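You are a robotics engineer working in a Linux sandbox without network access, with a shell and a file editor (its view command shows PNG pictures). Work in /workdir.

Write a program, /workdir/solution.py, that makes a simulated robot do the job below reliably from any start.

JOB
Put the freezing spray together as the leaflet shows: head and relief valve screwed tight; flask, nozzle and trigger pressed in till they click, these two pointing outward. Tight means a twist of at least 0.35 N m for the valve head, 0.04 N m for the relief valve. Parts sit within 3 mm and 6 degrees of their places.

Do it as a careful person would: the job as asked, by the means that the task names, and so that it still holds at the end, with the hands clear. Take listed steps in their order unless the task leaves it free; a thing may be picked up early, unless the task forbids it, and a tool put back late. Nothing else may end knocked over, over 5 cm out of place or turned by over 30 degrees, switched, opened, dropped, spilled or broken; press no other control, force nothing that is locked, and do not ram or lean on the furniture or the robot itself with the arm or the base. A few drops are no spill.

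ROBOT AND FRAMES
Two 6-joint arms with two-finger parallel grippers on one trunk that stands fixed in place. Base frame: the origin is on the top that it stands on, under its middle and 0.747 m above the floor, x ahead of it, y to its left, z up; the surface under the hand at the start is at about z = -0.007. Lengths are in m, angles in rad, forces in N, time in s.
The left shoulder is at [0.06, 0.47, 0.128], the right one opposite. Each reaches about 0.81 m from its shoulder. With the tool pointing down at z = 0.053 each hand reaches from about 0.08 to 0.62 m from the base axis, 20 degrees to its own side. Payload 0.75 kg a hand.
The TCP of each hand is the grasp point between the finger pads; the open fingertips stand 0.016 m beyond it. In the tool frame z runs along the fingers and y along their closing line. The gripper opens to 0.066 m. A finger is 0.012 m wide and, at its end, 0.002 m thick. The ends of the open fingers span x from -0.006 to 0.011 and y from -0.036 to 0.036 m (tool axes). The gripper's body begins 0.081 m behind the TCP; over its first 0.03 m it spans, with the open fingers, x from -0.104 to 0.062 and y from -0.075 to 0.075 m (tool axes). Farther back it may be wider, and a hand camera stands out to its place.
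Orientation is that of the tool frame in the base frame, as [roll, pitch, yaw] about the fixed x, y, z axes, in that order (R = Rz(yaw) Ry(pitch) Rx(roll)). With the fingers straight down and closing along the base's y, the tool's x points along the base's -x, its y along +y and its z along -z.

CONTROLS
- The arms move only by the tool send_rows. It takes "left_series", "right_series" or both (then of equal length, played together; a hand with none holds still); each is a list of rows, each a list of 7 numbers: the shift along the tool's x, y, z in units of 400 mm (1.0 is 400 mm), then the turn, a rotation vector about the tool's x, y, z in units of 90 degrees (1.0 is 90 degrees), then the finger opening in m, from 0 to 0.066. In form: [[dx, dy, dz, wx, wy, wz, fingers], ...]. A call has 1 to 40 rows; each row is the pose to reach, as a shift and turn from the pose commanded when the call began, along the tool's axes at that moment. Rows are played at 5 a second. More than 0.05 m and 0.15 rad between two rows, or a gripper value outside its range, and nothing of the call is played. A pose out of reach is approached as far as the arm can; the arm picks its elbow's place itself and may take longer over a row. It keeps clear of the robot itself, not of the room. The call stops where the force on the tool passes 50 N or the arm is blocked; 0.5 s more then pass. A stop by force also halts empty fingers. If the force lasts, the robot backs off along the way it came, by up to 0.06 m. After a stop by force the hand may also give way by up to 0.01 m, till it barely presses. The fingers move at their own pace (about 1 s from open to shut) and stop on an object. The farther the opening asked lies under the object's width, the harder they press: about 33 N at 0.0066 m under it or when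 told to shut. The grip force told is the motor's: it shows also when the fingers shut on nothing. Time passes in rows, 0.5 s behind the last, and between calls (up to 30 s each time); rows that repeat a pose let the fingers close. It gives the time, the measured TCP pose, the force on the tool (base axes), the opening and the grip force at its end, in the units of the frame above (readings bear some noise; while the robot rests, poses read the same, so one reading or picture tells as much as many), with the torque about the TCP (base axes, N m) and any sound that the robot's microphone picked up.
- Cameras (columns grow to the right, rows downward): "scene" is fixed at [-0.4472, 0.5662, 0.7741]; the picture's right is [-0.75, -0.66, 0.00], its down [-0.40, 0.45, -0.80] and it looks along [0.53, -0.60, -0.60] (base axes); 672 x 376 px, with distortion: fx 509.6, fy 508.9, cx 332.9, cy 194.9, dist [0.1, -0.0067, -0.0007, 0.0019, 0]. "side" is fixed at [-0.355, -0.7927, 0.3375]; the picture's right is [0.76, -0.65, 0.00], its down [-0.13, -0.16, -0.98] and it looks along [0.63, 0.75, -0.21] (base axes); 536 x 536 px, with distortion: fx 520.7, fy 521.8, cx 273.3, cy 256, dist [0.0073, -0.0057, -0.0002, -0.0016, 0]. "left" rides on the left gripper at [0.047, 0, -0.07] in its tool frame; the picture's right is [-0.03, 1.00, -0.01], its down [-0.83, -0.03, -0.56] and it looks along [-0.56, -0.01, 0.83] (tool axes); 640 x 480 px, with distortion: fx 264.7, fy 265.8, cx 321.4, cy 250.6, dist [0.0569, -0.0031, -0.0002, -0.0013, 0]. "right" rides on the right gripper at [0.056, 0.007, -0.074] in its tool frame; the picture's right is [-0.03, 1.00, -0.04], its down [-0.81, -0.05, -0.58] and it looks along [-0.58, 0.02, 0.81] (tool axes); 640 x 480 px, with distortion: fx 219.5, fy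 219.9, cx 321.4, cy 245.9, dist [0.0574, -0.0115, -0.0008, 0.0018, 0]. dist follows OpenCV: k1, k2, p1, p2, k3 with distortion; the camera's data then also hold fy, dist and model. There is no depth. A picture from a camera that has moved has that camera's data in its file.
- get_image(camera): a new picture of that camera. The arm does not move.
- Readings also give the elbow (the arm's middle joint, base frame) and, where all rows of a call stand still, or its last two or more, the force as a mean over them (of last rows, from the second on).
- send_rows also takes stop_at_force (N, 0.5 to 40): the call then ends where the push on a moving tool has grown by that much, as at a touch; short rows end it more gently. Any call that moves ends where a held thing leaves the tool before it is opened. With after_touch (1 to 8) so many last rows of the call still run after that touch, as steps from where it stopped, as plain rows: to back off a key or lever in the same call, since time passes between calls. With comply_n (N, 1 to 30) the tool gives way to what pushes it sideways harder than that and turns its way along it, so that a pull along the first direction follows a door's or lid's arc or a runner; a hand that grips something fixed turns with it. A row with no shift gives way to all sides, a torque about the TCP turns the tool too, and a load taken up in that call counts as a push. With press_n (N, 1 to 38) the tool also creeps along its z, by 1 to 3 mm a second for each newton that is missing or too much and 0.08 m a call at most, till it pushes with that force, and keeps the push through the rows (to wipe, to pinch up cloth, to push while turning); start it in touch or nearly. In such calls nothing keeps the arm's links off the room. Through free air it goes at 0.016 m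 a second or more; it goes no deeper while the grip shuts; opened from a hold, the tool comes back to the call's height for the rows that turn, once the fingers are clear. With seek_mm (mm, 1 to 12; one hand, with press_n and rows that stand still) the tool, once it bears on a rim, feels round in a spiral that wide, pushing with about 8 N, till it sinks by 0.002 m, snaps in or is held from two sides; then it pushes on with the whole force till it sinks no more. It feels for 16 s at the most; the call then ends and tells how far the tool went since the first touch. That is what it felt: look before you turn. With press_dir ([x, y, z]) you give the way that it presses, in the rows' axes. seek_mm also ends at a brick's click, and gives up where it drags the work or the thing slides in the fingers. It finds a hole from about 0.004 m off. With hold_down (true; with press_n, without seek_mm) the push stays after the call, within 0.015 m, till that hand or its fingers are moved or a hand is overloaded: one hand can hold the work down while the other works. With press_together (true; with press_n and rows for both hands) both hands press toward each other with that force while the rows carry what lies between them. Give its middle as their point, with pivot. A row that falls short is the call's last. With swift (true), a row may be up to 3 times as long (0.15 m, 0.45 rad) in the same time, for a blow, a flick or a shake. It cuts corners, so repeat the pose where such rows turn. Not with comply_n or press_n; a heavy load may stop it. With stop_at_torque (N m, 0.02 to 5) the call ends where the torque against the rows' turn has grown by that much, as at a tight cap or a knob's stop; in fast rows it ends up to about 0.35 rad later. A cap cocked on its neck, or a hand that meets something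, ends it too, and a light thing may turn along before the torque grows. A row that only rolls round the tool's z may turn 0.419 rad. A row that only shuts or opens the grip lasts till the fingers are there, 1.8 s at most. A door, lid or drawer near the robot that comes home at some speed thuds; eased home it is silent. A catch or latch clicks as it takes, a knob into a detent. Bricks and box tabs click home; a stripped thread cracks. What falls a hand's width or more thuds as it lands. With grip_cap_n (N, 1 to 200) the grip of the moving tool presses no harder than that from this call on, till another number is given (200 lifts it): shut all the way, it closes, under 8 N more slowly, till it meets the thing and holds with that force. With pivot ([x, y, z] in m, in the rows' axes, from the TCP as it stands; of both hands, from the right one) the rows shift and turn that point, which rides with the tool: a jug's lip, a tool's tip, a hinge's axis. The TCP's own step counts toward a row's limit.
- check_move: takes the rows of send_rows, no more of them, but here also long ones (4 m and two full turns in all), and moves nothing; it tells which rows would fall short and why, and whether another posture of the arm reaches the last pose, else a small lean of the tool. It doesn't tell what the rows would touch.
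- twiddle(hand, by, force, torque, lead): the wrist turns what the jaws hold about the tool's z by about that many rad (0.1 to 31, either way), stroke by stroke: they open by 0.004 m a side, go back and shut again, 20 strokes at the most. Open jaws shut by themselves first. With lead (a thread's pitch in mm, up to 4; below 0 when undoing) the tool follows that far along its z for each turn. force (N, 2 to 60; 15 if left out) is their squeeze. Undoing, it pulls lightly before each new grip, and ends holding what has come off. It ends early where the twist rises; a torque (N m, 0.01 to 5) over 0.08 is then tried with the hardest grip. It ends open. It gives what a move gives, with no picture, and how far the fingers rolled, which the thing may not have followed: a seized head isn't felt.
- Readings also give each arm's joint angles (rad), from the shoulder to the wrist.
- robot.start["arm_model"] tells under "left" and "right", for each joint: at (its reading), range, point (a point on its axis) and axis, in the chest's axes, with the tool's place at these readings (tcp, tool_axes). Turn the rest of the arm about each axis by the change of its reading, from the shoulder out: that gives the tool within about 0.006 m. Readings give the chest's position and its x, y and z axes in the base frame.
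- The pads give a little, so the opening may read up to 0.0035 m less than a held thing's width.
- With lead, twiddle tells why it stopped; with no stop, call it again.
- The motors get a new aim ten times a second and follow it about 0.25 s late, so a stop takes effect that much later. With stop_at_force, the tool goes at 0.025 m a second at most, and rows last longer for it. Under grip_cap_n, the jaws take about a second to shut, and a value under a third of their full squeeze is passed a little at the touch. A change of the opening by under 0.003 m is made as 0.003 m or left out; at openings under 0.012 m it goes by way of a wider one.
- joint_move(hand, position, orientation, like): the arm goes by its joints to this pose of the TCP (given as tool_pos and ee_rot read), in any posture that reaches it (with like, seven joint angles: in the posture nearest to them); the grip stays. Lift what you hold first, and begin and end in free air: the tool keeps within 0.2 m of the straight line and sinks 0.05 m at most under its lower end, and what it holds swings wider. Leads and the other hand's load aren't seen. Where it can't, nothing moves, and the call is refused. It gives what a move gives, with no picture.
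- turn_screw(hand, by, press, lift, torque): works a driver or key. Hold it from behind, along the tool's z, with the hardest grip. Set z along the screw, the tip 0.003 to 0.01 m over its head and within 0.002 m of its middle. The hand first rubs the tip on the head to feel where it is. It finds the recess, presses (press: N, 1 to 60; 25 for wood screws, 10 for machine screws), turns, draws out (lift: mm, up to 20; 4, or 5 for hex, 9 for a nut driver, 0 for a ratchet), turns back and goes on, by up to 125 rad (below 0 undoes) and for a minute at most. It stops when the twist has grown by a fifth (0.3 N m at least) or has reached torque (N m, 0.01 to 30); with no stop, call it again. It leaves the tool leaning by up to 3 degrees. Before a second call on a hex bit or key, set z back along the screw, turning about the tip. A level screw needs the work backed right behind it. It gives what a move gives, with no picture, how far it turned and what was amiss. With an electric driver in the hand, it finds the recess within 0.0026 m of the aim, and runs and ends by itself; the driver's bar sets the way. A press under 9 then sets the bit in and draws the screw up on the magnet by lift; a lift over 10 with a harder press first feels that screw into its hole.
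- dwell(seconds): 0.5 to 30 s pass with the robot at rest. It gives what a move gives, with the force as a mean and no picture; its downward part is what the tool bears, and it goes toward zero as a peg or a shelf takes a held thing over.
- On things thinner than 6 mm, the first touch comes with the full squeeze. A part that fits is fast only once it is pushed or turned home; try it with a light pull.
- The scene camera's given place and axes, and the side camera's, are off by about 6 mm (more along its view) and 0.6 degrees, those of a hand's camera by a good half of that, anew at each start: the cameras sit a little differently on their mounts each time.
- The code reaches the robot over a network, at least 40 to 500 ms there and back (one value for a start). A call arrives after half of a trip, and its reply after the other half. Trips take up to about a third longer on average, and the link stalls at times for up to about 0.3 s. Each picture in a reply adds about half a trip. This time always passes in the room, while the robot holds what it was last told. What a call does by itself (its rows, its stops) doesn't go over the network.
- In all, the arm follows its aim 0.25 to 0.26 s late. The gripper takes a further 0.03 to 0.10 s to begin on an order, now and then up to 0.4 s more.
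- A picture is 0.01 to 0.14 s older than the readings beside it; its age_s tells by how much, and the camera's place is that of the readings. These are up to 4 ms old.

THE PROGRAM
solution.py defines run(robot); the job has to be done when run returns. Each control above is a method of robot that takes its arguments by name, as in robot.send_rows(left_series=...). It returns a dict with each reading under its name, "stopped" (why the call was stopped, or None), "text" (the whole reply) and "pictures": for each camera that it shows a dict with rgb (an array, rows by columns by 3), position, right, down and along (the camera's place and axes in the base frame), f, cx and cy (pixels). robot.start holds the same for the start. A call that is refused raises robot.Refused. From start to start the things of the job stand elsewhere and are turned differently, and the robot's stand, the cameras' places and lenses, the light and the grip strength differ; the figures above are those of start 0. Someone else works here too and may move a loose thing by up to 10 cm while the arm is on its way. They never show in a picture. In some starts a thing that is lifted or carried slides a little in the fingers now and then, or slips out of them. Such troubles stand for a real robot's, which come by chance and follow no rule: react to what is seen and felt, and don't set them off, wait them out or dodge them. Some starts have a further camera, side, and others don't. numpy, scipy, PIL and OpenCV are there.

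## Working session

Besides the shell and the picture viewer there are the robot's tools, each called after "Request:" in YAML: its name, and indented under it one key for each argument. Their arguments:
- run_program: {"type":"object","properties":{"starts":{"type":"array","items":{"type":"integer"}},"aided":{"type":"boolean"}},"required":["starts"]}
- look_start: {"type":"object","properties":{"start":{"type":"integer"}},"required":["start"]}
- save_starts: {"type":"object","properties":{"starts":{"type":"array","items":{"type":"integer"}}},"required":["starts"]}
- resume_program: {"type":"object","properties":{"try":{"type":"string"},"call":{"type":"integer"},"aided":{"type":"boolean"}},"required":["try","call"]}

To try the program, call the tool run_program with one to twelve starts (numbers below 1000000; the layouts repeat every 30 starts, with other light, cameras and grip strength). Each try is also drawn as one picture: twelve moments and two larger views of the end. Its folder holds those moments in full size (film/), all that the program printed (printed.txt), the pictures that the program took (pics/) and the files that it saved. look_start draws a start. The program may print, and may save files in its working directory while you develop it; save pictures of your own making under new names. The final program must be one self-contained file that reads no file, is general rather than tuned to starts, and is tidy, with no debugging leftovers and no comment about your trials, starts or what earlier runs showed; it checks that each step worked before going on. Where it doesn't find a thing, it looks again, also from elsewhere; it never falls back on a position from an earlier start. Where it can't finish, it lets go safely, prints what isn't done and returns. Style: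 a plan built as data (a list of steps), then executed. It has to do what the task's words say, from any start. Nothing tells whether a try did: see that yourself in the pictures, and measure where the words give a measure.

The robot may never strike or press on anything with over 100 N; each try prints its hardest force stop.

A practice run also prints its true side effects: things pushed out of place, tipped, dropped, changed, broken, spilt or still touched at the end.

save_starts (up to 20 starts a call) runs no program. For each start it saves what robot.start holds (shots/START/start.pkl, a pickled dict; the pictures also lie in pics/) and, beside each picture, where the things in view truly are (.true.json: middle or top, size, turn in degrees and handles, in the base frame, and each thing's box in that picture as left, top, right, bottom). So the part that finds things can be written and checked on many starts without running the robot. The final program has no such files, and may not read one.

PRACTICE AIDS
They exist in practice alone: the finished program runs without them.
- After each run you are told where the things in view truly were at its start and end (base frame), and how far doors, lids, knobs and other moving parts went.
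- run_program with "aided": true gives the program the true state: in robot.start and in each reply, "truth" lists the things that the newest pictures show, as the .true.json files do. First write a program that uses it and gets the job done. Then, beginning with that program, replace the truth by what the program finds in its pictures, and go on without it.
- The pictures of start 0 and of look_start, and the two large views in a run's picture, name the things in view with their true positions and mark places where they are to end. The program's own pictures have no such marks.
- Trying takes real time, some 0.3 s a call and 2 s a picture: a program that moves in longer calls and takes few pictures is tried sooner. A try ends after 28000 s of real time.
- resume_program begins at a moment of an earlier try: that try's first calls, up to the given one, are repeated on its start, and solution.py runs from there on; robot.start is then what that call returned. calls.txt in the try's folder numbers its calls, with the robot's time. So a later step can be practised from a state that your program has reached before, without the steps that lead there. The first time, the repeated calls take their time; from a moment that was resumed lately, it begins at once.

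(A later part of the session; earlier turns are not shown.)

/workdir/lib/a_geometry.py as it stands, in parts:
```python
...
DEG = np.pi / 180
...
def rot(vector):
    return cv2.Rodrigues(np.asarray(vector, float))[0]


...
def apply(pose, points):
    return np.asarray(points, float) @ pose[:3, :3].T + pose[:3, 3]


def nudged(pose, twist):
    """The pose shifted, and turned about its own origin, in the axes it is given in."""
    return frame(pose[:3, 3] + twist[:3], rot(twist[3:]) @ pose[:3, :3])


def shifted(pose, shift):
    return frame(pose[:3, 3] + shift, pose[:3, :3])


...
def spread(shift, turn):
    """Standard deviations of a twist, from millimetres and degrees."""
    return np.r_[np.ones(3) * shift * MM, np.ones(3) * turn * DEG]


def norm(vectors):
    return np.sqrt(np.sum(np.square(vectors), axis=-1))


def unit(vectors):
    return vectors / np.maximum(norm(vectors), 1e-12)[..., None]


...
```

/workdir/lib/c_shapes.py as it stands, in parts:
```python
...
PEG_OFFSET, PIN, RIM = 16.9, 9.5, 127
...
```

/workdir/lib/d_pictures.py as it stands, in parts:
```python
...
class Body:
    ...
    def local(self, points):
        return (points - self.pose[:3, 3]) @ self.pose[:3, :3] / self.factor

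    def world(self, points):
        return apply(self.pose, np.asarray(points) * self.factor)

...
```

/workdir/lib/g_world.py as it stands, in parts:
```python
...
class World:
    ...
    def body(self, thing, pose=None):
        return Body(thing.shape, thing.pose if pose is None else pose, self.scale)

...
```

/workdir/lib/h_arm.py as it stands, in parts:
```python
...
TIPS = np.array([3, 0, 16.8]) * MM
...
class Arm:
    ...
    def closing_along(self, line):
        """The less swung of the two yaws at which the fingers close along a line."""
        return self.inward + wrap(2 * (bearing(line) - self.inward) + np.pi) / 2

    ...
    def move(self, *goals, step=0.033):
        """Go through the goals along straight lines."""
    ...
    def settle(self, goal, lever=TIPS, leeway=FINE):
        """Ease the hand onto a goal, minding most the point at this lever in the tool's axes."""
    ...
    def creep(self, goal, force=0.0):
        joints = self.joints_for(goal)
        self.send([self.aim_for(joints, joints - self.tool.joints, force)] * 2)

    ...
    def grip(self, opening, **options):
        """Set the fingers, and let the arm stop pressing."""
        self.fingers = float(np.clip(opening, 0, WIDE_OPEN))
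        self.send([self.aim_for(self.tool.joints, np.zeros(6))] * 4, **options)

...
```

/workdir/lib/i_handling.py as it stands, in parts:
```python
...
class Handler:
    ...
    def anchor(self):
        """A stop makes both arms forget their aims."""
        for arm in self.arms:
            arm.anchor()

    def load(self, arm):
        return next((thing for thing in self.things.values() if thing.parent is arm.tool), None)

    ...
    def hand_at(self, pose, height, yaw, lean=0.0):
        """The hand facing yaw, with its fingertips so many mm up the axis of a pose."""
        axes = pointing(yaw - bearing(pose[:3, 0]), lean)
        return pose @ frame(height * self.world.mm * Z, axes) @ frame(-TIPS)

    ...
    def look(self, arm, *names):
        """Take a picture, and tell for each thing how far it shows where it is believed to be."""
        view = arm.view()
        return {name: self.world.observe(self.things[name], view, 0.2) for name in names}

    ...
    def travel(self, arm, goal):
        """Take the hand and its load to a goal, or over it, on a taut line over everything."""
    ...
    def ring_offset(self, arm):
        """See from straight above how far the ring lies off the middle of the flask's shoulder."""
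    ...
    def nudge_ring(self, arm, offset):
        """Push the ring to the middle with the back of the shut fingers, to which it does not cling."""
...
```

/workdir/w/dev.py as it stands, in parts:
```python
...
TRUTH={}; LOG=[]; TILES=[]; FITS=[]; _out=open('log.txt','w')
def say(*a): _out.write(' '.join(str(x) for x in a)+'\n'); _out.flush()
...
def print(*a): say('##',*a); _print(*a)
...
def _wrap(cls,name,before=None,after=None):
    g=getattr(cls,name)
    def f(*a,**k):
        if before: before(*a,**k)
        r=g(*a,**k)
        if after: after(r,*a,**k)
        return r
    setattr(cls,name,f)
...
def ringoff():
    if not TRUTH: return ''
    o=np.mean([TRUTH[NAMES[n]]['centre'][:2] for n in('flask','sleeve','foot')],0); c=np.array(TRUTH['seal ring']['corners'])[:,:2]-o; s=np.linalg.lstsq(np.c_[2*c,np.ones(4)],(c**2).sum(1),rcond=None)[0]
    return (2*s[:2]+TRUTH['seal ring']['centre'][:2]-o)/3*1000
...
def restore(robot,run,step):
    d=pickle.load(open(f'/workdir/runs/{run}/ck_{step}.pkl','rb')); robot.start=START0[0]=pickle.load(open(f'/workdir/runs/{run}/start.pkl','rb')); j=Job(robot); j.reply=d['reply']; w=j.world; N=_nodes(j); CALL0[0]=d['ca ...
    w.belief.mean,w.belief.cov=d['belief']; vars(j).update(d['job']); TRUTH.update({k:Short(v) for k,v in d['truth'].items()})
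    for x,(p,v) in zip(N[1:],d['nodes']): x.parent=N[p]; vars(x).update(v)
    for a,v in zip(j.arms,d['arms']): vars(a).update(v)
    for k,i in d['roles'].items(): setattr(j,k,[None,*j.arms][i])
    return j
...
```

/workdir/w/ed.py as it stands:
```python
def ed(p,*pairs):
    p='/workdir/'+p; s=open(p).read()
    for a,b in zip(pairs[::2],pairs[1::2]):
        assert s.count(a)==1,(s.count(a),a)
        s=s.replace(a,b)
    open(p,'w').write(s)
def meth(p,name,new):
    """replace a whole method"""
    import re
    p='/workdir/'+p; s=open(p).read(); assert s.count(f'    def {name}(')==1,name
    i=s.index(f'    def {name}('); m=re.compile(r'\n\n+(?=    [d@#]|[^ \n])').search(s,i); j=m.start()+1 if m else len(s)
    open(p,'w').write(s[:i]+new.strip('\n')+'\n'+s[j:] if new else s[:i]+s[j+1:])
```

```bash
cd /workdir && cat lib/h_arm.py lib/g_world.py lib/c_shapes.py
```

```text
# ---------------------------------------------------------------- the arms

class Setback(Exception):
    """A step did not go as planned."""


def pointing(yaw, tilt=0.0):
    """The tool's axes with the camera facing yaw and the fingers tilted that way from down."""
    return rot(Z * yaw) @ rot(-Y * tilt) @ np.diag([-1.0, 1.0, -1.0])


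TIPS = np.array([3, 0, 16.8]) * MM
FINE, FAIR, ROUGH = spread([0.5, 0.5, 1.5], 0.8), spread([0.9, 0.9, 1.5], 1), spread([2, 2, 3], 1.5)
WIDE_OPEN = 0.066


class Arm:
    """Moves a hand to true poses, aiming past each joint's sag and friction."""

    FRICTION = np.array([2.4, 13, 6, 2, 2.8, 2]) * 1e-3
    SCATTER = np.array([1.2, 2.5, 4, 0.8, 2.2, 1.2]) * 1e-3
    STIFFNESS = np.array([200, 290, 450, 60, 60, 20])
    REACH = 0.59
    RAIL = np.linspace([0, -55, -100], [0, 55, -100], 7) * MM

    def __init__(self, job, side):
        self.job, self.side = job, side
        self.tool = job.world.tools[side]
        self.aim, self.fingers = self.tool.joints, WIDE_OPEN
        self.bias = np.zeros(6)
        self.sign = np.sign(self.tool.shoulder[1])
        self.inward = -self.sign * np.pi / 2

    @property
    def pose(self):
        return self.tool.pose

    def reading(self, name):
        return np.array(self.job.reply[f"{self.side}_{name}"])

    def station(self, x, y, z):
        """The hand looking down and inward, with y counted toward its own side."""
        return frame([x, self.sign * y, z], pointing(self.inward))

    def swing(self, pose):
        """How far the hand is turned from facing inward."""
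        return wrap(bearing(pose[:3, 1]) - np.pi / 2 - self.inward)

    def closing_along(self, line):
        """The less swung of the two yaws at which the fingers close along a line."""
        return self.inward + wrap(2 * (bearing(line) - self.inward) + np.pi) / 2

    def within_reach(self, pose):
        """The pose, drawn toward the shoulder if the arm would be stretched there."""
        wrist = apply(pose, -0.2 * Z) - self.tool.shoulder
        excess = norm(wrist[:2]) - np.sqrt(max(self.REACH ** 2 - wrist[2] ** 2, 0))
        return shifted(pose, -max(excess, 0) * unit(wrist * [1, 1, 0]))

    def strain(self, pose):
        """How ill a pose suits the arm: swung round, leaning, stretched or close to the shoulder."""
        joints = self.tool.joints_for(pose)
        if joints is None:
            return np.inf
        rail = apply(self.tool.linkage.forward(joints)[0], self.RAIL) - self.tool.shoulder
        short = max(0.146 - norm(rail[:, :2]).min(), norm((self.within_reach(pose) - pose)[:3, 3]))
        return self.swing(pose) ** 2 / 2 + norm(pose[:2, 2] / 0.25) ** 2 + (short / 0.002) ** 2

    def joints_for(self, goal):
        joints = self.tool.joints_for(goal)
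        if joints is None:
            raise Setback(f"the {self.side} arm does not reach")
        return joints

    def aim_for(self, joints, change, force=0.0):
        """The aim that leaves the joints here after a change, pressing down with a force."""
        lift = self.tool.linkage.forward(joints)[1][2]
        lever = abs(lift[1])
        sag = np.array([0, 0.06 * lever - 0.006, 0.016 * lever, 0, 0, 0]) + self.bias
        friction = self.FRICTION + np.array([0, 0.018 * (lever - 0.3), 0, 0, 0, 0])
        sense = np.sign(change) * (abs(change) > 0.0005)
        return joints - sag + sense * friction - lift * force / self.STIFFNESS

    def send(self, aims, **options):
        """Play joint aims as rows."""
        for first in range(0, len(aims), 40):
            back = inverse(self.tool.linkage.forward(self.aim)[0])
            steps = [back @ self.tool.linkage.forward(aim)[0] for aim in aims[first:first + 40]]
            rows = [np.r_[s[:3, 3] / 0.4, rotvec(s[:3, :3]) / (np.pi / 2), self.fingers].tolist()
                    for s in steps]
            reply = self.job.call("send_rows", **{self.side + "_series": rows}, **options)
            self.aim = aims[first + len(rows) - 1]
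            if reply["stopped"] or "out of reach" in reply["text"]:
                self.job.anchor()
            if reply["stopped"]:
                raise Setback(reply["stopped"])

    def anchor(self, joints=None):
        """Give the arm an absolute aim where it stands, so that later rows start from a known one."""
        joints = self.tool.joints if joints is None else joints
        self.aim = self.aim_for(joints, joints - self.tool.joints)
        pose = self.tool.linkage.forward(self.aim)[0]
        self.job.call("joint_move", hand=self.side, position=pose[:3, 3].tolist(),
                      orientation=Rotation.from_matrix(pose[:3, :3]).as_euler("xyz").tolist(),
                      like=np.insert(self.aim, 2, 0).tolist())

    def move(self, *goals, step=0.033):
        """Go through the goals along straight lines."""
        aims, pose, joints = [], self.pose, self.tool.joints
        for goal in map(self.within_reach, goals):
            way = twist_between(pose, goal)
            count = int(max(norm(way[:3]) / step, norm(way[3:]) / 0.11)) + 1
            for i in range(count):
                before, joints = joints, self.joints_for(nudged(pose, way * (i + 1) / count))
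                aims.append(self.aim_for(joints, (joints - before) * count))
            pose = goal
        self.send(aims + aims[-1:] * 2)

    def correction(self, goal, lever, leeway):
        """A small joint change toward the goal by as few joints as will do, and the miss."""
        reach, weights = self.pose[:3, :3] @ lever, 1 / leeway[:, None]
        miss = (weights * carried(twist_between(self.pose, goal)[:, None], reach))[:, 0]
        slopes = weights * carried(self.tool.jacobian, reach)
        options = []
        for moving in product((0, 1), repeat=6):
            used = slopes * moving
            change = np.linalg.lstsq(used, miss, rcond=1e-3)[0]
            options.append((norm(used @ change - miss) ** 2 + np.sum((used * self.SCATTER) ** 2) / 2,
                            change))
        return min(options, key=lambda option: option[0])[1], norm(miss)

    def settle(self, goal, lever=TIPS, leeway=FINE):
        """Ease the hand onto a goal, minding most the point at this lever in the tool's axes."""
        if self.correction(goal, lever, spread(6, 2))[1] > 1:
            self.move(goal, step=0.02)
        for _ in range(8):
            change, miss = self.correction(goal, lever, leeway)
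            if miss < 1.2 or not change.any():
                return
            joints = self.tool.joints + change
            self.send([self.aim_for(joints, change)] * 2)
            self.bias = np.clip(self.bias + 0.3 * (self.tool.joints - joints), -0.012, 0.012)

    def creep(self, goal, force=0.0):
        joints = self.joints_for(goal)
        self.send([self.aim_for(joints, joints - self.tool.joints, force)] * 2)

    def bear(self, force):
        """Press down where the hand stands."""
        down = np.linalg.lstsq(self.tool.jacobian, np.r_[-0.005 * Z, 0, 0, 0], rcond=1e-2)[0]
        self.send([self.aim_for(self.tool.joints, down, force)] * 3)

    def grip(self, opening, **options):
        """Set the fingers, and let the arm stop pressing."""
        self.fingers = float(np.clip(opening, 0, WIDE_OPEN))
        self.send([self.aim_for(self.tool.joints, np.zeros(6))] * 4, **options)

    def roll(self, angle, opening, **options):
        """Set the fingers, then turn the last joint alone, clockwise as seen from the wrist."""
        lead = [self.aim] * (0 if opening == self.fingers else 2)
        sense = np.sign(self.tool.jacobian[3:, 5] @ self.pose[:3, 2]) * np.eye(6)[5]
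        shares = np.linspace(0, angle, int(abs(angle) / 0.33) + 2)[1:]
        self.fingers = opening
        self.send(lead + [self.aim + sense * share for share in (*shares, angle)], **options)

    def view(self):
        data = self.job.robot.get_image(camera=self.side)["pictures"][self.side]
        return View(self.job.world.cameras[self.side], self.job.reply, data)


# ---------------------------------------------------------------- the scene

TRUNK = Body(TRUNK_SHAPE, np.eye(4))


class Thing(Node):
    """A part of the spray, or the stand. It has no parent while its place is unknown."""

    def __init__(self, belief, name):
        super().__init__(belief)
        self.name, self.held_shape = name, SHAPES[name]
        self.round = name not in ("head", "nozzle", "trigger", "stand")

    @property
    def shape(self):
        return self.held_shape if isinstance(self.parent, Tool) else SHAPES[self.name]


class Camera(Node):
    """A hand's camera. The dark grey fingers show how it sits, and what colour cast it has."""

    def __init__(self, belief, tool, data):
        picture, hand = Picture(data), tool.body(np.eye(4))
        super().__init__(belief, tool, inverse(tool.stated) @ picture.stated, spread(2.6, 0.2))
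        slopes = -carried(self.local_slopes(), -self.local[:3, 3])
        prior = slopes @ belief.cov @ slopes.T + np.diag(spread(0.15, 0.1) ** 2)
        fit = Fit(picture, self.local, hand, (), prior)
        if fit.support > 0.6:
            belief.update(slopes, prior, fit.information, fit.pull)
        points = np.vstack([(solid.points + solid.points.mean(0)) / 2
                            for solid in hand.shape.solids if solid.colour == "black"])
        rgb = remap(picture.rgb, picture.project(apply(inverse(self.local), hand.world(points))))
        grey = rgb[rgb.sum(1) <= np.percentile(rgb.sum(1), 70)].mean(0) + 1
        self.cast = np.clip(grey / grey.mean(), 0.8, 1.2)


class View:
    """A hand camera's picture with the readings at which it was taken."""

    def __init__(self, camera, reply, data):
        self.camera, self.reply, self.picture = camera, reply, Picture(data, camera.cast)


class World:
    """The places of the things and of the hands, kept up to date from the hands' pictures."""

    SIGHT = 0.42

    def __init__(self, start):
        self.belief = belief = Belief()
        self.size = belief.add([0.04])
        self.table = Node(belief, None, frame(-0.005 * Z))
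        self.things = {name: Thing(belief, name) for name in SHAPES}
        self.tools = {side: Tool(belief, side, start) for side in ("left", "right")}
        self.cameras = {side: Camera(belief, tool, start["pictures"][side])
                        for side, tool in self.tools.items()}

    @property
    def scale(self):
        return 0.97 * np.exp(self.belief.mean[self.size[0]])

    @property
    def mm(self):
        """A millimetre of the shapes, in metres."""
        return self.scale * MM

    def read(self, reply):
        for tool in self.tools.values():
            tool.read(reply)

    def body(self, thing, pose=None):
        return Body(thing.shape, thing.pose if pose is None else pose, self.scale)

    def bodies(self, *but):
        return [self.body(thing) for thing in self.things.values()
                if thing.parent and thing not in but]

    def screens(self, thing):
        return [TRUNK, *(tool.body() for tool in self.tools.values()), *self.bodies(thing)]

    def patch(self, view, camera, body, slack=0.0):
        """The pixels round a body; none if it is out of sight."""
        middle = apply(inverse(camera), body.world(body.shape.middle))
        reach = (view.picture.focal[0] * (body.shape.radius * body.scale * MM + slack) / middle[2]
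                 if middle[2] > 0.01 and norm(middle) < self.SIGHT else 0)
        (left, top), (right, bottom) = (np.clip(view.picture.project(middle) + side, 0, 2000)
                                        .astype(int) for side in (-reach, reach))
        return view.picture.rgb[top:bottom, left:right]

    def fit(self, thing, view):
        """Fit the thing's outline near where it is believed to be; None if it is out of sight."""
        self.read(view.reply)
        camera, body = view.camera, self.body(thing)
        if not self.patch(view, camera.pose, body).size:
            return None
        ray = body.pose[:3, 3] - camera.pose[:3, 3]
        slopes = thing.slopes() - carried(camera.slopes(), ray)
        slopes[:3, self.size[0]] -= ray
        prior = slopes @ self.belief.cov @ slopes.T + self.model_error(body, ray)
        fit = Fit.best(view.picture, camera.pose, body, self.screens(thing), prior)
        fit.slopes = slopes
        return fit

    @staticmethod
    def model_error(body, ray):
        """What a fit may be off by because the shape and its blurred edges are not quite true."""
        blur = np.hypot(0.1, 0.7 * norm(ray))
        error = np.diag(spread(blur, blur / body.shape.radius / DEG) ** 2)
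        error[:3, :3] += np.outer(ray, ray) * (blur / body.shape.radius) ** 2
        return error

    def observe(self, thing, view, least=0.5):
        """Learn from a view that should show this share of a thing; tell how far it bears it out."""
        fit = self.fit(thing, view)
        if not fit or fit.seen < least or fit.length < 30:
            return 0.0
        if fit.support > 0.5:
            self.belief.update(fit.slopes, fit.prior, fit.information, fit.pull)
        return fit.support - 0.5

    def choose_shape(self, thing, view, shapes):
        """Give a held thing the one of some shapes that a view bears out best."""
        supports = []
        for shape in shapes:
            thing.held_shape = shape
            supports.append(self.fit(thing, view).support)
        thing.held_shape = shapes[np.argmax(supports)]

    def lead(self, thing, view, places, span):
        """The pose within span of any of the places that a view bears out best, and how well."""
        self.read(view.reply)
        camera, screens = view.camera.pose, self.screens(thing)
        twists, found = (2 * SCATTER[:256] - 1) * span, []
        for place in places:
            body = self.body(thing, place)
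            patch = self.patch(view, camera, body, span[0])[::2, ::2]
            if not all(likeness(colour, patch).sum() > 1
                       for colour in set(thing.shape.colours) - {"rough"}):
                continue
            outline = Outline(view.picture, camera, body, screens)
            if len(outline.index) > max(0.5 * outline.whole, 10):
                scores = edge_scores(view.picture, camera, outline, place[:3, 3], twists, 2)
                found.append((scores.max(), nudged(place, twists[scores.argmax()])))
        prior = np.diag(spread([3, 3, 6], [2, 2, 0.1 if thing.round else 8]) ** 2)
        fits = [Fit(view.picture, camera, self.body(thing, pose), screens, prior)
                for _, pose in sorted(found, key=lambda item: -item[0])[:6]]
        return max([(fit.support * ramp(fit.seen, 0, 0.7), fit.body.pose) for fit in fits],
                   key=lambda item: item[0], default=(0.0, None))

    def search(self, thing, views, parent, places, span, sigmas):
        """Put the thing near the one of the places that all views together bear out best."""
        leads = [self.lead(thing, view, places, span) for view in views]
        before = self.belief.copy()
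        best = 0.22, thing.parent, thing.nominal, before
        for i in np.argsort([-score for score, _ in leads])[:4]:
            if leads[i][0] < 0.5 or best[0] > 0.9:
                break
            place = inverse(parent.pose) @ leads[i][1]
            thing.put(parent, place, sigmas)
            order = sorted(range(len(views)), key=lambda j: abs(j - i))
            merit = sum(self.observe(thing, views[j]) for j in order)
            if merit > best[0]:
                best = merit, parent, place, self.belief.copy()
            self.belief.restore(before)
        _, thing.parent, thing.nominal, belief = best
        self.belief.restore(belief)
        return belief is not before

    def locate(self, thing, views):
        """Search the views for a thing that stands on the table or on the stand."""
        name, stand, level = thing.name, self.things["stand"], self.table.pose[2, 3]
        turn = [0, 0, 0 if thing.round else 16]
        span, sigmas = spread([27, 27, 0], turn), spread([15, 15, 0.3], turn)
        if thing is stand:
            span = spread([22, 22, 0], [0, 0, 8])
            places = [pose @ frame(-np.multiply(RESTS[guide], [1, 1, 0]) * self.mm)
                      for guide in ("ring", "valve") if self.things[guide].parent is self.table
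                      for pose in all_turns(frame([*self.things[guide].pose[:2, 3], level]), 24)]
            if stand.parent:
                places += [shifted(stand.pose, [x, y, 0])
                           for x, y in product(np.linspace(-0.08, 0.08, 5), repeat=2)]
        elif name in ("tube", "nozzle", "trigger"):
            rest = stand.pose @ frame(np.multiply(RESTS[name], self.mm))
            places = all_turns(rest, 1 if thing.round else 12) if stand.parent else []
            sigmas = spread([8, 8, 1], [3, 3, turn[2]])
        else:
            tiles = [frame([x, y, level]) for x in np.arange(-0.08, 0.45, 0.05)
                     for y in np.arange(-0.5, 0.51, 0.05)]
            if name in RESTS:
                tiles, sigmas[2] = [shifted(tile, 0.01 * Z) for tile in tiles], 0.006
            elif stand.parent:
                tiles = [tile for tile in tiles if not self.floor_under(tile)]
            places = [pose for tile in tiles for pose in all_turns(tile, 1 if thing.round else 12)]
        return self.search(thing, views, self.table, places, span, sigmas)

    def floor_under(self, pose, rim=np.zeros((1, 3))):
        """How high the stand's plate or bars lie under a rim of points at a pose, in mm."""
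        stand = self.body(self.things["stand"])
        points = stand.local(apply(pose, rim * self.mm)) * [1, 1, 0]
        return max([top for top in (8, 15.9)
                    if stand.shape.blocks(points + (top - 1) * Z, points + (top + 1) * Z).any()],
                   default=0)

    def relief(self, tool, *but):
        """What stands in a hand's way."""
        robot = [TRUNK]
        for other in self.tools.values():
            robot += [Body(SHOULDER_SHAPE, frame(other.shoulder))] + [other.body()] * (other is not tool)
        return Relief(robot + self.bodies(*but), self.table.pose[2, 3])


class Relief:
    """How high things stand over each spot of the table."""

    CELL, CELLS = 0.002, 700

    def __init__(self, bodies, floor):
        heights = np.full((self.CELLS, self.CELLS), floor, np.float32)
        solids = [body.world(solid.points) for body in bodies for solid in body.shape.solids]
        for points in sorted(solids, key=lambda points: points[:, 2].max()):
            cv2.fillConvexPoly(heights, cv2.convexHull(self.cells(points)), points[:, 2].max())
        self.widened = {0: heights}

    def cells(self, points):
        return np.clip(points[:, :2] / self.CELL + self.CELLS / 2, 0, self.CELLS - 1).astype(np.int32)

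    def lack(self, points, margin):
        """How far each point would have to rise to top everything within a margin of it."""
        if margin not in self.widened:
            size = 2 * round(margin / self.CELL) + 1
            disc = cv2.getStructuringElement(cv2.MORPH_ELLIPSE, (size, size))
            self.widened[margin] = cv2.dilate(self.widened[0], disc)
        column, row = self.cells(points).T
        return self.widened[margin][row, column] - points[:, 2]


# ---------------------------------------------------------------- the things (mm)
# Each has its origin at the foot of its axis. Solids called "rough" only hide and hinder.

PEG_OFFSET, PIN, RIM = 16.9, 9.5, 127
RESTS = {"ring": (-74.7, -31, 15.9), "valve": (-5, -35, 8), "tube": (-50.3, 40, 11.85),
         "nozzle": (55.3, -35.1, 30), "trigger": (55.3, 40, 58)}


def peg(colour, x):
    return Lathe(colour, [(0, 36.5), (6.35, 36.5), (6.35, 39.2), (3.35, 39.2), (3.35, 47.3),
                          (1.9, 48.75), (0, 48.75)], (x, 0, 0))


SHAPES = {
    "foot": Shape(
        Lathe("black", [(0, 0), (49.45, 0), (49.45, 4.6), (30.6, 8), (30.6, 25.9), (24.2, 25.9),
                        (24.2, 8), (0, 8)], creases=(4, 5))),
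    "flask": Shape(
        Lathe("mirror", [(0, 0), (22.4, 0), (23.9, 2.3), (23.9, 102), (0, 104)]),
        Lathe("steel", [(0, 103.5), (23.9, 103.5), (22.8, 104.9), (16.85, 104.9),
                        (16.85, 125.2), (14.2, 127), (13, 127), (11.8, 125.8), (11.8, 105),
                        (0, 105)], creases=(7,))),
    "sleeve": Shape(
        Lathe("blue", [(24.6, 0), (27.65, 0), (27.65, 75), (24.6, 75)], creases=(2, 3),
              hollow=True)),
    "ring": Shape(
        Lathe("orange", [(17.45, 0), (23.3, 0), (23.3, 4.5), (17.45, 4.5)], hollow=True)),
    "tube": Shape(
        Lathe("brass", [(0, 0), (3, 0), (3, 92.7), (15.1, 92.7), (15.1, 95.2), (6.4, 95.2),
                        (6.4, 105), (0, 105)], creases=(6,))),
    "head": Shape(
        Lathe("black", [(0, 0), (25.5, 0), (25.8, 36.5), (0, 36.5)], creases=(2,)),
        peg("brass", PEG_OFFSET), peg("red", -PEG_OFFSET),
        Lathe("steel", [(0, 36.5), (2.9, 36.5), (2.9, 43.1), (1.9, 44.1), (0, 44.1)])),
    "valve": Shape(
        Lathe("rough", [(0, 0), (6.45, 0), (6.45, 12.8), (8.8, 12.8), (8.8, 26.9), (0, 26.9)]),
        rod("green", 7.4, 27.2, 30.8)),
    "nozzle": Shape(
        rod("brass", 6.8, 0, 20.8), rod("brass", 2.7, 19.8, 30.4),
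        Lathe("brass", [(0, 2), (2.7, 2), (2.7, 48.1), (4.7, 48.1), (4.7, 56.8), (1.5, 64.3),
                        (0, 64.3)], (0, 0, 32.4), X)),
    "trigger": Shape(
        rod("red", 6.9, 0, 22),
        prism("red", [(2, 13.7), (20.2, 13.7), (20.9, 21.2), (2, 21.2)], 11.3),
        prism("red", [(17.2, 13.7), (20.9, 21.2), (25.9, 15.5), (38.5, -50), (33.7, -50)], 11.3)),
    "stand": Shape(
        box("white", (-110, 110), (-65, 65), (0, 8)),
        rod("white", 15.9, 7, 104.3, (-50.3, 40, 0)),
        rod("white", 6, 7, 30, (55.3, -35.1, 0)), rod("white", 6, 7, 58, (55.3, 40, 0)),
        box("white", (92.7, 98.2), (-43.2, -27), (7, 59.8)),
        *(box("white", (x - 3.8, x + 3.8), (-56.8, -7.6), (7, 15.9)) for x in (-86.8, -62.6))),
}
OVAL_RINGS = [Shape(*SHAPES["ring"].solids, stretch=(1 + 0.8 * share, 1 - share, 1))
              for share in (0.1, 0.15, 0.2, 0.25)]

TRUNK_SHAPE = Shape(rod("rough", 52, 0, 45), rod("rough", 45, 0, 64), rod("rough", 34, 0, 105),
                    *(rod("rough", 17, 90 + 40 * i, 130 + 40 * i, (-4 - 16 * i, 0, 0))
                      for i in range(6)))
SHOULDER_SHAPE = Shape(rod("rough", 70, -128, 0))

FINGER_SECTIONS = [((-1.3, 8.6), (-0.1, 1.55), 16.8), ((-16.2, 16.6), (4.05, 20), -24),
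                   ((-26, 28), (6.5, 25), -49), ((-26, 29), (7, 30), -85)]


@lru_cache(maxsize=None)
def gripper_shape(opening):
    """The hand in its tool frame, at an opening in mm."""
    fingers = [Block(colour, [(x, side * (y + opening / 2), z)
                              for xs, ys, z in FINGER_SECTIONS[i:i + 2] for x in xs for y in ys])
               for side in (-1, 1) for i, colour in enumerate(("black", "rough", "rough"))]
    rail = box("rough", (-26, 26), (-75, 75), (-92, -68))
    housing = box("rough", (-106, 26), (-24, 24), (-138, -98))
    camera = box("rough", (66, 70), (-15, 15), (-90, -60))
    return Shape(*fingers, rail, housing, camera)
```

```bash
cd /workdir && cat w/dev.py w/x2.py w/build.sh; ls; ls tries 2>/dev/null | tail -20
```

```text
# ======== development wrapper (not part of the final program)
import os,pickle,time,traceback
cv2.setNumThreads(1)
np.set_printoptions(precision=1,suppress=True,linewidth=220)
NAMES=dict(foot='spray foot',flask='spray flask',sleeve='insulating sleeve',ring='seal ring',tube='dip tube',head='valve head',valve='relief valve',nozzle='spray nozzle',trigger='spray trigger',stand='spray parts stand')
TRUTH={}; LOG=[]; TILES=[]; FITS=[]; _out=open('log.txt','w')
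def say(*a): _out.write(' '.join(str(x) for x in a)+'\n'); _out.flush()
_print=print
def print(*a): say('##',*a); _print(*a)
def tpose(n):
    T=TRUTH; k=T['spray flask']['size'][2]/.127 if 'spray parts stand' not in T else T['spray parts stand']['size'][0]/.22
    t=T[NAMES[n]]; R=rot(Z*(t.get('yaw',0)+(180 if n=='trigger' else 0))*DEG)
    z=t['foot_top_z'][0] if 'foot_top_z' in t else t['top_z']-.0045*k
    return frame(np.r_[t['centre'][:2],z+(.05*k if n=='trigger' else 0)]+R@X*k*dict(nozzle=-.0285,trigger=-.0155).get(n,0),R)
def tile(fit,label='',S=200):
    o=fit.outline()
    if o is None: return None
    lo,hi=o.pixels.min(0),o.pixels.max(0); c=(lo+hi)/2; s=S*.7/max((hi-lo).max(),30)
    im=cv2.warpAffine(fit.picture.rgb[...,::-1].clip(0,255).astype(np.uint8),np.array([[s,0,S/2-s*c[0]],[0,s,S/2-s*c[1]]]),(S,S),flags=cv2.INTER_CUBIC); im=(255*(im/255)**.8).astype(np.uint8)
    for u in o.pixels: cv2.circle(im,tuple(int(v) for v in ((u-c)*s+S/2)*8),6,(255,255,0),-1,cv2.LINE_AA,3)
    im=im[::-1,::-1].copy()
    for col,t in(((0,0,0),3),((0,255,255),1)): cv2.putText(im,f'{label} {fit.support:.2f} s{fit.seen:.1f} m{fit.surprise:.1f}',(2,12),0,.4,col,t)
    return im
class Short(dict):
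    def __repr__(s): return f"<{s['name'].split()[-1]} {s['centre']} y{s.get('yaw')} t{s.get('tilt')} z{s.get('foot_top_z',s.get('top_z'))}>"
class Spy:
    def __init__(s,r): s.r=r; s.start=r.start; s.Refused=r.Refused; s.note(r.start,'start',{})
    def note(s,r,name,kw):
        TRUTH.update({t['name']:Short(t) for t in r.get('truth',[])}); LOG.append(dict(r,call=name,kw=kw,pictures={c:{**p,'rgb':None} for c,p in r.get('pictures',{}).items()}))
    def __getattr__(s,name):
        def f(**kw):
            r=getattr(s.r,name)(**kw); s.note(r,name,kw)
            if 'time' in r:
                h=kw.get('hand') or('left' if 'left_series' in kw else 'right'); o={a:(len(b) if "series" in a else np.round(b,3).tolist()) for a,b in kw.items() if "hand" not in kw}
                extra=[l for l in r['text'].split('\n') if not l.startswith(('time','left_','right_','chest','left joints','right joints')) and l.strip()]
                say(f"  {CALL0[0]+len(LOG)-1} t{r['time']} {name.replace('send_rows','')}{h[0] if 'hand' in kw else ''}",str(o).replace('_series','').replace("'",''),np.array(r[h+'_tool_pos'])*1000,'F',r[h+'_ft_force'],'T',r[h+'_wrist_torque'],f"op{r[h+'_opening']*1000:.1f} g{r[h+'_gripper_force']}",*extra)
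            return r
        return f
_fit=World.fit; QUIET=[0]
def _logged(self,thing,view):
    f=_fit(self,thing,view)
    if f and not QUIET[0] and f.seen>.2 and f.length>30:
        label=f"{view.n}{view.camera.parent.side[0]} {thing.name}"
        say(f'    fit {label} sup{f.support:.2f} seen{f.seen:.2f} len{f.length:.0f} m{f.surprise:.1f}',f.twist/spread(1,1))
        key=lambda b:next((k for k,s in SHAPES.items() if s.solids[0] is b.shape.solids[0]),None) or ('trunk' if b.shape is TRUNK_SHAPE else next(round(t.opening/MM,1) for t in self.tools.values() if t.body().shape is b.shape))
        FITS.append(dict(n=view.n,side=view.camera.parent.side,cast=view.camera.cast,camera=f.camera,prior=f.prior,bodies=[(key(b),b.pose,b.scale) for b in(f.body,*f.screens)],support=f.support,held=isinstance(thing.parent,Tool)))
        if f.support<.55 or f.surprise>4:
            t=tile(f,label)
            if t is not None: TILES.append(t)
    return f
World.fit=_logged
def _wrap(cls,name,before=None,after=None):
    g=getattr(cls,name)
    def f(*a,**k):
        if before: before(*a,**k)
        r=g(*a,**k)
        if after: after(r,*a,**k)
        return r
    setattr(cls,name,f)
def _q(v): QUIET[0]=v
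_wrap(World,'search',lambda *a:_q(1),lambda r,w,t,V,*a:(_q(0),say('search',t.name,len(V),r,t.pose[:3,3]*1000,f'{bearing(t.pose[:3,0])/DEG:.0f}',TRUTH.get(NAMES[t.name]))))
_wrap(View,'__init__',after=lambda r,v,*a:setattr(v,'n',len(LOG)-1))
_wrap(Handler,'sink',after=lambda r,j,a,g:say('sink left',f'{r*1000:.1f}',j.clicked))
_wrap(Handler,'pick',after=lambda r,j,a,n:say('in hand',n,f'swing {a.swing(a.pose)/DEG:.0f}',(j.world.body(j.things[n],j.things[n].local).world(PARTS[n].tips*Z)-TIPS)*1000,j.things[n].local[:2,2]/DEG,f'op {a.tool.opening*1000-PARTS[n].width*j.world.scale:.1f}'))
_wrap(Job,'turn',after=lambda r,j,n,a:say('turn',n,f'{a/DEG:.0f}: {r*100:.0f} hold {j.holder.reading("ft_force")[2]:.0f}',rel(n),TRUTH.get('spray foot','')))
_wrap(Handler,'inspect',after=lambda r,j,a,*N:say('seen',*[f"{n}{(j.things[n].local-j.seat(n))[:3,3]*1000}t{np.arccos(min(j.things[n].local[2,2],1))/DEG:.0f} / {rel(n)}" for n in N if n!='foot'],r or ''))
def ringoff():
    if not TRUTH: return ''
    o=np.mean([TRUTH[NAMES[n]]['centre'][:2] for n in('flask','sleeve','foot')],0); c=np.array(TRUTH['seal ring']['corners'])[:,:2]-o; s=np.linalg.lstsq(np.c_[2*c,np.ones(4)],(c**2).sum(1),rcond=None)[0]
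    return (2*s[:2]+TRUTH['seal ring']['centre'][:2]-o)/3*1000
_wrap(Handler,'ring_offset',after=lambda r,j,a:say('centre',r[:2]*1000,'true',ringoff()))
def _ringlog(r,j,a,*N):
    t=j.things['ring']
    if 'ring' in N and isinstance(t.parent,Tool) and TRUTH:
        c=np.array(TRUTH['seal ring']['corners']); n=unit(np.cross(c[2]-c[0],c[3]-c[1])); say('ring est',(t.pose-j.things['flask'].pose)[:3,3]*1000,t.pose[:2,2]/DEG,'true',(tpose('flask')[:3,3]-TRUTH['seal ring']['centre'])*-1000-2.2*Z,n[:2]*np.sign(n[2])/DEG)
_wrap(Handler,'look',after=_ringlog)
_wrap(Handler,'look',after=lambda r,j,a,*N:[say('yaw',f'{twist_between(j.seat(n),j.things[n].local)[5]/DEG:.1f}',rel(n)) for n in N[-1:] if n in('trigger','nozzle') and j.things[n].parent is j.things['head']])
def rel(n):
    """true pose of a part on its carrier"""
    try:
        k=TRUTH['spray parts stand']['size'][0]/.22; L=inverse(tpose(PARTS[n].on))@tpose(n)
        return f"{n}{L[:3,3]*1000-np.array(PARTS[n].seat)*k}y{wrap(bearing(L[:3,0])-bearing(PARTS[n].seat))/DEG:.0f}t{TRUTH[NAMES[n]].get('tilt',0)}"
    except KeyError: return ''
def _nodes(j): w=j.world; return [None,w.table,j.spot,*w.things.values(),*w.tools.values(),*[t.parent for t in w.tools.values()],*w.cameras.values()]
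def _plain(o): return {k:v for k,v in vars(o).items() if isinstance(v,(int,float,str,np.ndarray,np.generic)) or k in('mounted','strokes','misses')}
CALL0=[0]; START0=[None]
def checkpoint(j,name):
    w=j.world; N=_nodes(j); n=CALL0[0]+len(LOG)-1; A=[None,*j.arms]
    pickle.dump(dict(call=n,belief=(w.belief.mean,w.belief.cov),nodes=[(N.index(x.parent),_plain(x)) for x in N[1:]],arms=[_plain(a) for a in j.arms],job=_plain(j),roles={k:A.index(getattr(j,k)) for k in('holder','worker','steadying')},truth={k:dict(v) for k,v in TRUTH.items()},reply={k:v for k,v in j.reply.items() if k!='pictures'}),open(f'ck_{name}.pkl','wb'))
    if not os.path.exists('start.pkl'): pickle.dump(START0[0] or j.robot.start,open('start.pkl','wb'))
    return n
def restore(robot,run,step):
    d=pickle.load(open(f'/workdir/runs/{run}/ck_{step}.pkl','rb')); robot.start=START0[0]=pickle.load(open(f'/workdir/runs/{run}/start.pkl','rb')); j=Job(robot); j.reply=d['reply']; w=j.world; N=_nodes(j); CALL0[0]=d['call']
    w.belief.mean,w.belief.cov=d['belief']; vars(j).update(d['job']); TRUTH.update({k:Short(v) for k,v in d['truth'].items()})
    for x,(p,v) in zip(N[1:],d['nodes']): x.parent=N[p]; vars(x).update(v)
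    for a,v in zip(j.arms,d['arms']): vars(a).update(v)
    for k,i in d['roles'].items(): setattr(j,k,[None,*j.arms][i])
    return j
_attempt=attempt; T0=time.time()
def attempt(job,action,*a):
    i=next((i for i,s in enumerate(PLAN) if s[1:]==(action,*a)),None)
    if os.path.exists('/workdir/STOP') or os.path.exists('STOP'): raise RuntimeError('stopped by hand')
    n=checkpoint(job,i) if i is not None and not os.path.exists(f'ck_{i}.pkl') else CALL0[0]+len(LOG)-1
    say(f'== {i} {action.__name__}',*a,f'call {n} real {time.time()-T0:.0f} k {job.world.scale:.3f}')
    r=_attempt(job,action,*a)
    if TRUTH and i is not None and i>1: say('true',*[rel(n) for n in(a or job.mounted[1:]*(i>12))])
    return r
_run=run
def run(robot):
    t0=time.time(); c0=time.process_time()
    try: _run(Spy(robot))
    except Exception: say(traceback.format_exc()); print("CRASH",traceback.format_exc()[-200:])
    finally:
        print(f'{len(LOG)} calls, {time.time()-t0:.0f} s, cpu {time.process_time()-c0:.0f} s'); pickle.dump(LOG,open('log.pkl','wb')); pickle.dump(FITS,open('fits.pkl','wb'))
        for j in range(0,len(TILES),60):
            tl=TILES[j:j+60]
            while len(tl)%10: tl.append(0*tl[0])
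            cv2.imwrite(f'fits{j//60}.jpg',np.vstack([np.hstack(tl[i:i+10]) for i in range(0,len(tl),10)]),[1,92])

def run(robot):
    j=restore(robot,'057_start17',5); j.anchor(); arm=j.worker; f=j.things['flask']
    _wrap(Arm,'creep',after=lambda r,a,g,*k:say('tip',(lambda p:f'{norm(p[:2]):.1f} {p[2]:.1f}')(j.world.body(f).local(apply(a.pose,TIPS))),ringoff(),TRUTH['spray flask']['tilt']))
    for a in (None,0,2.2,3.2,1.2):
        j.mounted.remove('ring')
        if a is not None:
            d=rot(a*Z)@X; g=j.hand_at; j.hand_at=lambda p,h,y,l=0:shifted(g(p,h,y,l),.0015*d); j.nudge_ring(arm,-d); del j.hand_at
        say('centre ---'); j.centre_ring()
#!/bin/bash
# build.sh [final | experiment files...]
cd /workdir
if [ "$1" = final ]; then cat lib/*.py > solution.py; else cat lib/*.py "$@" w/dev.py > solution.py; fi
python3 -m py_compile solution.py && wc -l solution.py
__pycache__
lib
old
pics
runs
shots
solution.py
start0
w
```

```bash
cd /workdir && python3 - <<'E'
import sys; sys.path.insert(0,'w')
from ed import *
meth('lib/i_handling.py','nudge_ring','''    def nudge_ring(self, arm, offset):
        """Push the ring flush with the flask with the back of the shut fingers; it clings to their pads."""
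        flask, out = self.things["flask"], unit(offset)

        def beside(radius, height):
            at = shifted(flask.pose, (radius * out + height * Z) * self.world.mm)
            return self.hand_at(nudged(at, np.r_[0, 0, 0, NUDGE[0] * DEG * np.cross(Z, out)]), 0,
                                arm.closing_along(out))

        self.travel(arm, beside(31, RIM + 14))
        self.look(arm, *self.mounted)
        arm.grip(0)
        arm.move(beside(31, 107), step=0.01)
        self.look(arm, *self.mounted)
        arm.settle(beside(29, NUDGE[1]), leeway=spread(1, 2))
        for radius in np.arange(26, 22, -0.5):
            arm.creep(beside(radius, NUDGE[1]))
            if (apply(arm.pose, TIPS) - apply(beside(NUDGE[2], NUDGE[1]), TIPS)) @ out < 0:
                break
        arm.creep(beside(30, NUDGE[1]))
        arm.move(beside(33, RIM + 14), step=0.012)
''')
E
cat > w/x2.py <<'E'

NUDGE=[20,101.5,24.8]
def run(robot):
    j=restore(robot,'057_start20',5); j.anchor(); arm=j.worker; f=j.things['flask']; j.mounted.remove('ring'); D=[X]
    def off():
        o=ringoff(); return f'ring {o@D[0][:2]:.1f} side {o@np.cross(Z,D[0])[:2]:.1f}'
    _wrap(Arm,'creep',after=lambda r,a,g,*k:say('tip',(lambda p:f'{norm(p[:2]):.1f} {p[2]:.1f}')(j.world.body(f).local(apply(a.pose,TIPS))),off(),TRUTH['spray flask']['tilt'],TRUTH['spray foot']['centre'][:2]))
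    for a in (None,0,2.2,4.2,1.2):
        if a is not None:
            NUDGE[:]=[8,101.5,24.8]; D[0]=rot(a*Z)@X; say('centre --- spoil'); j.nudge_ring(arm,D[0])
        NUDGE[:]=[20,101.5,24.8]
        for _ in range(2):
            o=j.ring_offset(arm)
            if norm(o)<.0008: break
            D[0]=unit(o); j.nudge_ring(arm,o); say('centre after',off())
E
w/build.sh w/x2.py
```

```text
2160 solution.py
```

Request:
resume_program:
  try: "057_start20"
  call: 201
  aided: true

```text
start 20: the program ran to its end; ended at 542 s after 173 calls; force stops 0; side effects: none; picture: runs/064_start20/film.png
truly, at the start (base frame, m): spray foot middle [0.151, 0.09, 0.009], turned -74.0 degrees; insulating sleeve middle [0.256, 0.244, 0.033], turned -58.0 degrees; seal ring middle [0.054, -0.108, 0.014]; dip tube middle [0.126, -0.127, 0.059], turned 130.0 degrees; spray flask middle [0.157, 0.282, 0.058], turned -93.0 degrees; valve head middle [0.032, 0.334, 0.02], turned -54.0 degrees; relief valve middle [0.047, -0.191, 0.019], turned -69.0 degrees; spray nozzle middle [0.058, -0.258, 0.043], turned -88.0 degrees; spray trigger middle [0.131, -0.254, 0.039], turned 90.0 degrees; leaflet middle [0.364, -0.048, 0.138], turned -89.0 degrees; drying beads tub middle [0.557, -0.581, 0.042], turned -92.0 degrees; spray parts stand middle [0.089, -0.177, 0.047], turned -88.0 degrees
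truly, at the end (base frame, m): spray foot middle [0.123, 0.0, 0.009], turned -35.0 degrees; insulating sleeve middle [0.122, 0.0, 0.058], turned -117.0 degrees; seal ring middle [0.123, -0.002, 0.108]; dip tube middle [0.126, -0.127, 0.059], turned 130.0 degrees; spray flask middle [0.123, 0.0, 0.066], turned -96.0 degrees; valve head middle [0.032, 0.334, 0.02], turned -54.0 degrees; relief valve middle [0.047, -0.191, 0.019], turned -69.0 degrees; spray nozzle middle [0.058, -0.258, 0.043], turned -88.0 degrees; spray trigger middle [0.131, -0.254, 0.039], turned 90.0 degrees; spray parts stand middle [0.089, -0.177, 0.047], turned -88.0 degrees; leaflet middle [0.364, -0.048, 0.138], turned -89.0 degrees
174 calls, 244 s, cpu 15 s
```

```bash
cd /workdir && grep -E "^(tip|centre|##)" runs/064_start20/log.txt | cut -c1-70 | head -100
```

```text
centre [ 0.2 -1. ] true [-0.  -1.5]
tip 26.3 101.3 ring 1.5 side -0.3 0 [0.123, 0.0]
tip 25.1 101.5 ring 1.5 side -0.3 0 [0.123, 0.0]
tip 30.1 100.3 ring 1.5 side -0.3 0 [0.123, 0.0]
centre after ring 1.5 side -0.3
centre [ 0.1 -1.1] true [-0.  -1.5]
tip 27.0 103.2 ring 1.5 side -0.2 0 [0.123, 0.0]
tip 27.0 103.2 ring 1.5 side -0.2 0 [0.123, 0.0]
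tip 25.8 102.6 ring 1.5 side -0.2 0 [0.123, 0.0]
tip 25.5 101.4 ring 1.5 side -0.2 0 [0.123, 0.0]
tip 25.5 101.4 ring 1.5 side -0.2 0 [0.123, 0.0]
tip 25.4 100.9 ring 1.5 side -0.2 0 [0.123, 0.0]
tip 25.1 100.9 ring 1.5 side -0.2 0 [0.123, 0.0]
tip 30.1 102.7 ring 1.5 side -0.2 0 [0.123, 0.0]
centre after ring 1.5 side -0.2
centre --- spoil
tip 26.0 100.5 ring -0.0 side -1.5 0 [0.123, 0.0]
tip 24.9 100.7 ring -0.0 side -1.2 0 [0.123, 0.0]
tip 24.8 100.7 ring -0.3 side -1.5 0 [0.123, 0.0]
tip 25.2 102.5 ring 0.3 side -1.3 0 [0.123, 0.0]
tip 24.3 101.7 ring -0.3 side -1.2 0 [0.123, 0.0]
tip 29.2 102.2 ring -0.3 side -1.2 0 [0.123, 0.0]
centre [-0.2 -1.4] true [-0.3 -1.2]
tip 26.6 100.1 ring 1.2 side -0.2 0 [0.123, 0.0]
tip 26.2 102.2 ring 1.2 side -0.2 0 [0.123, 0.0]
tip 26.6 101.3 ring 1.2 side -0.2 0 [0.123, 0.0]
tip 25.0 102.2 ring 1.2 side -0.2 0 [0.123, 0.0]
tip 32.3 101.7 ring 1.2 side -0.2 0 [0.123, 0.0]
centre after ring 1.2 side -0.2
centre [-0.2 -1.5] true [-0.3 -1.2]
tip 26.6 102.5 ring 1.2 side -0.2 0 [0.123, 0.0]
tip 26.6 102.1 ring 1.2 side -0.2 0 [0.123, 0.0]
tip 26.6 102.1 ring 1.2 side -0.2 0 [0.123, 0.0]
tip 26.6 102.1 ring 1.2 side -0.2 0 [0.123, 0.0]
tip 26.6 102.1 ring 1.2 side -0.2 0 [0.123, 0.0]
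tip 24.2 102.7 ring 1.4 side -0.3 0 [0.123, 0.0]
tip 30.1 102.7 ring 1.4 side -0.3 0 [0.123, 0.0]
centre after ring 1.4 side -0.3
centre --- spoil
tip 26.0 99.8 ring -0.8 side 1.1 0 [0.123, 0.0]
tip 25.2 101.7 ring -0.8 side 1.1 0 [0.123, 0.0]
tip 24.3 102.7 ring -0.8 side 1.1 0 [0.123, 0.0]
tip 30.7 105.2 ring -0.8 side 1.1 0 [0.123, 0.0]
centre [-0.2 -0.8] true [-0.5 -1.3]
centre --- spoil
tip 26.1 101.8 ring 1.4 side 0.2 0 [0.123, 0.0]
tip 25.7 101.8 ring 1.4 side 0.2 0 [0.123, 0.0]
tip 24.4 102.9 ring 0.9 side 0.8 0 [0.123, 0.0]
tip 30.6 101.3 ring 1.3 side 0.8 0 [0.123, 0.0]
centre [ 0.4 -1.2] true [ 0.  -1.5]
tip 26.9 101.1 ring 1.4 side -0.5 0 [0.123, 0.0]
tip 26.8 101.2 ring 1.4 side -0.5 0 [0.123, 0.0]
tip 25.4 102.3 ring 1.4 side -0.5 0 [0.123, 0.0]
tip 24.2 103.4 ring 1.4 side -0.5 0 [0.123, 0.0]
tip 30.3 101.5 ring 1.4 side -0.5 0 [0.123, 0.0]
centre after ring 1.4 side -0.5
centre [ 0.5 -1.1] true [ 0.  -1.5]
tip 25.5 102.2 ring 1.4 side -0.5 0 [0.123, 0.0]
tip 24.6 102.2 ring 1.4 side -0.5 0 [0.123, 0.0]
tip 29.0 101.2 ring 1.4 side -0.5 0 [0.123, 0.0]
centre after ring 1.4 side -0.5
centre --- spoil
tip 23.9 101.2 ring -2.0 side -0.8 1 [0.123, 0.0]
tip 29.7 102.4 ring -1.4 side -0.9 0 [0.123, 0.0]
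centre [ 0.4 -1.1] true [ 0.3 -1.6]
tip 26.0 102.4 ring 1.6 side -0.2 0 [0.123, 0.0]
tip 25.2 102.7 ring 1.6 side -0.2 0 [0.123, 0.0]
tip 25.1 102.7 ring 1.6 side -0.2 0 [0.123, 0.0]
tip 28.5 102.2 ring 1.6 side -0.1 0 [0.123, 0.0]
centre after ring 1.6 side -0.2
centre [ 0.3 -1.1] true [ 0.3 -1.6]
tip 26.4 101.5 ring 1.6 side -0.0 0 [0.123, 0.0]
tip 25.3 102.7 ring 1.6 side -0.0 0 [0.123, 0.0]
tip 25.4 101.2 ring 1.6 side -0.1 0 [0.123, 0.0]
tip 25.2 101.1 ring 1.6 side -0.1 0 [0.123, 0.0]
tip 25.4 101.7 ring 1.6 side -0.1 0 [0.123, 0.0]
tip 24.3 102.2 ring 1.6 side -0.1 0 [0.123, 0.0]
tip 30.5 101.8 ring 1.6 side -0.1 0 [0.123, 0.0]
centre after ring 1.6 side -0.1
## 174 calls, 244 s, cpu 15 s
```

```bash
cd /workdir && cat w/ring.py; export OMP_NUM_THREADS=1 OPENBLAS_NUM_THREADS=1; python3 w/ring.py 057_start20 | cut -c1-150 | tail -50; python3 - <<'E'
import pickle
L=pickle.load(open('runs/057_start20/log.pkl','rb'))
for t in L[-3]['truth']:
    if t['name'] in('seal ring','valve head'): print(t)
E
```

```text
import pickle,numpy as np,sys
np.set_printoptions(precision=1,suppress=True,linewidth=200)
for run in sys.argv[1:]:
    L=pickle.load(open(f'/workdir/runs/{run}/log.pkl','rb')); R=[]
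    for i,r in enumerate(L):
        T={t['name']:t for t in r.get('truth',[])}
        if not all(n in T for n in('seal ring','spray flask','valve head','dip tube')): continue
        t,f,h=T['seal ring'],T['spray flask'],T['valve head']
        if np.hypot(*(np.subtract(t['centre'],f['centre'])[:2]))>.012 or f['tilt']>0 or t['top_z']>f['foot_top_z'][1]-.01: continue
        on=np.hypot(*(np.subtract(h['centre'],f['centre'])[:2]))<.004 and h['centre'][2]<.145
        o=np.r_[(np.array(f['centre'][:2])+2*np.array((h if on else f)['centre'][:2]))/3,f['foot_top_z'][1]]
        c=(np.array(t['corners'])-o)*1000; s=np.linalg.lstsq(np.c_[2*c[:,:2],np.ones(4)],(c[:,:2]**2).sum(1),rcond=None)[0]
        R.append([i,on*(h['foot_top_z'][0]-o[2])*1000,*((t['centre']-o)*1000),*s[:2],np.sqrt(s[2]+s[0]**2+s[1]**2),*np.sort(np.hypot(*c[:,:2].T)),c[:,2].min(),c[:,2].max()])
    R=np.array(R); print(run,'call headz centre circum r radii zmin zmax')
    for c in np.array_split(R,min(8,len(R))): print(c.mean(0))
    print(R[-1])
057_start20 call headz centre circum r radii zmin zmax
[225.    0.    0.   -1.  -19.   -0.5  -1.7  21.5  19.9  20.6  22.5  23.  -20.9 -18. ]
[282.   -4.8   0.4  -1.4 -19.   -0.3  -1.7  21.5  20.   20.7  22.4  23.  -21.  -18. ]
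[339.  -14.6   0.1  -2.  -19.2  -0.1  -2.   21.5  19.7  20.6  22.5  23.2 -20.8 -18.2]
[396.  -17.9  -1.9  -3.  -19.2  -1.2  -2.8  22.   19.4  19.9  24.2  24.5 -21.  -20.8]
[453.8 -17.5  -1.7  -2.8 -19.4  -1.6  -2.6  22.   19.2  19.8  24.   24.6 -20.9 -20.2]
[512.  -17.9  -2.7  -0.8 -19.8  -2.8  -0.9  22.   19.2  19.8  24.2  24.8 -21.1 -20.9]
[569.  -17.   -3.    0.4 -19.   -3.1   0.2  21.9  19.2  19.8  24.1  24.8 -21.  -20. ]
[625.5 -17.8  -3.    0.4 -19.8  -3.2  -0.1  21.9  19.4  19.8  24.2  24.7 -21.3 -20.8]
[653.  -18.   -3.    0.  -20.   -3.3  -0.5  21.7  19.2  19.8  24.2  24.6 -21.  -21. ]
{'name': 'seal ring', 'centre': [0.119, 0.001, 0.107], 'corners': [[0.136, -0.013, 0.106], [0.131, 0.018, 0.106], [0.1, 0.012, 0.106], [0.103, -0.014, 0.106]], 'top_z': 0.109}
{'name': 'valve head', 'centre': [0.122, 0.001, 0.133], 'size': [0.05, 0.05, 0.047], 'yaw': 8.0, 'tilt': 0, 'foot_top_z': [0.109, 0.157]}
```

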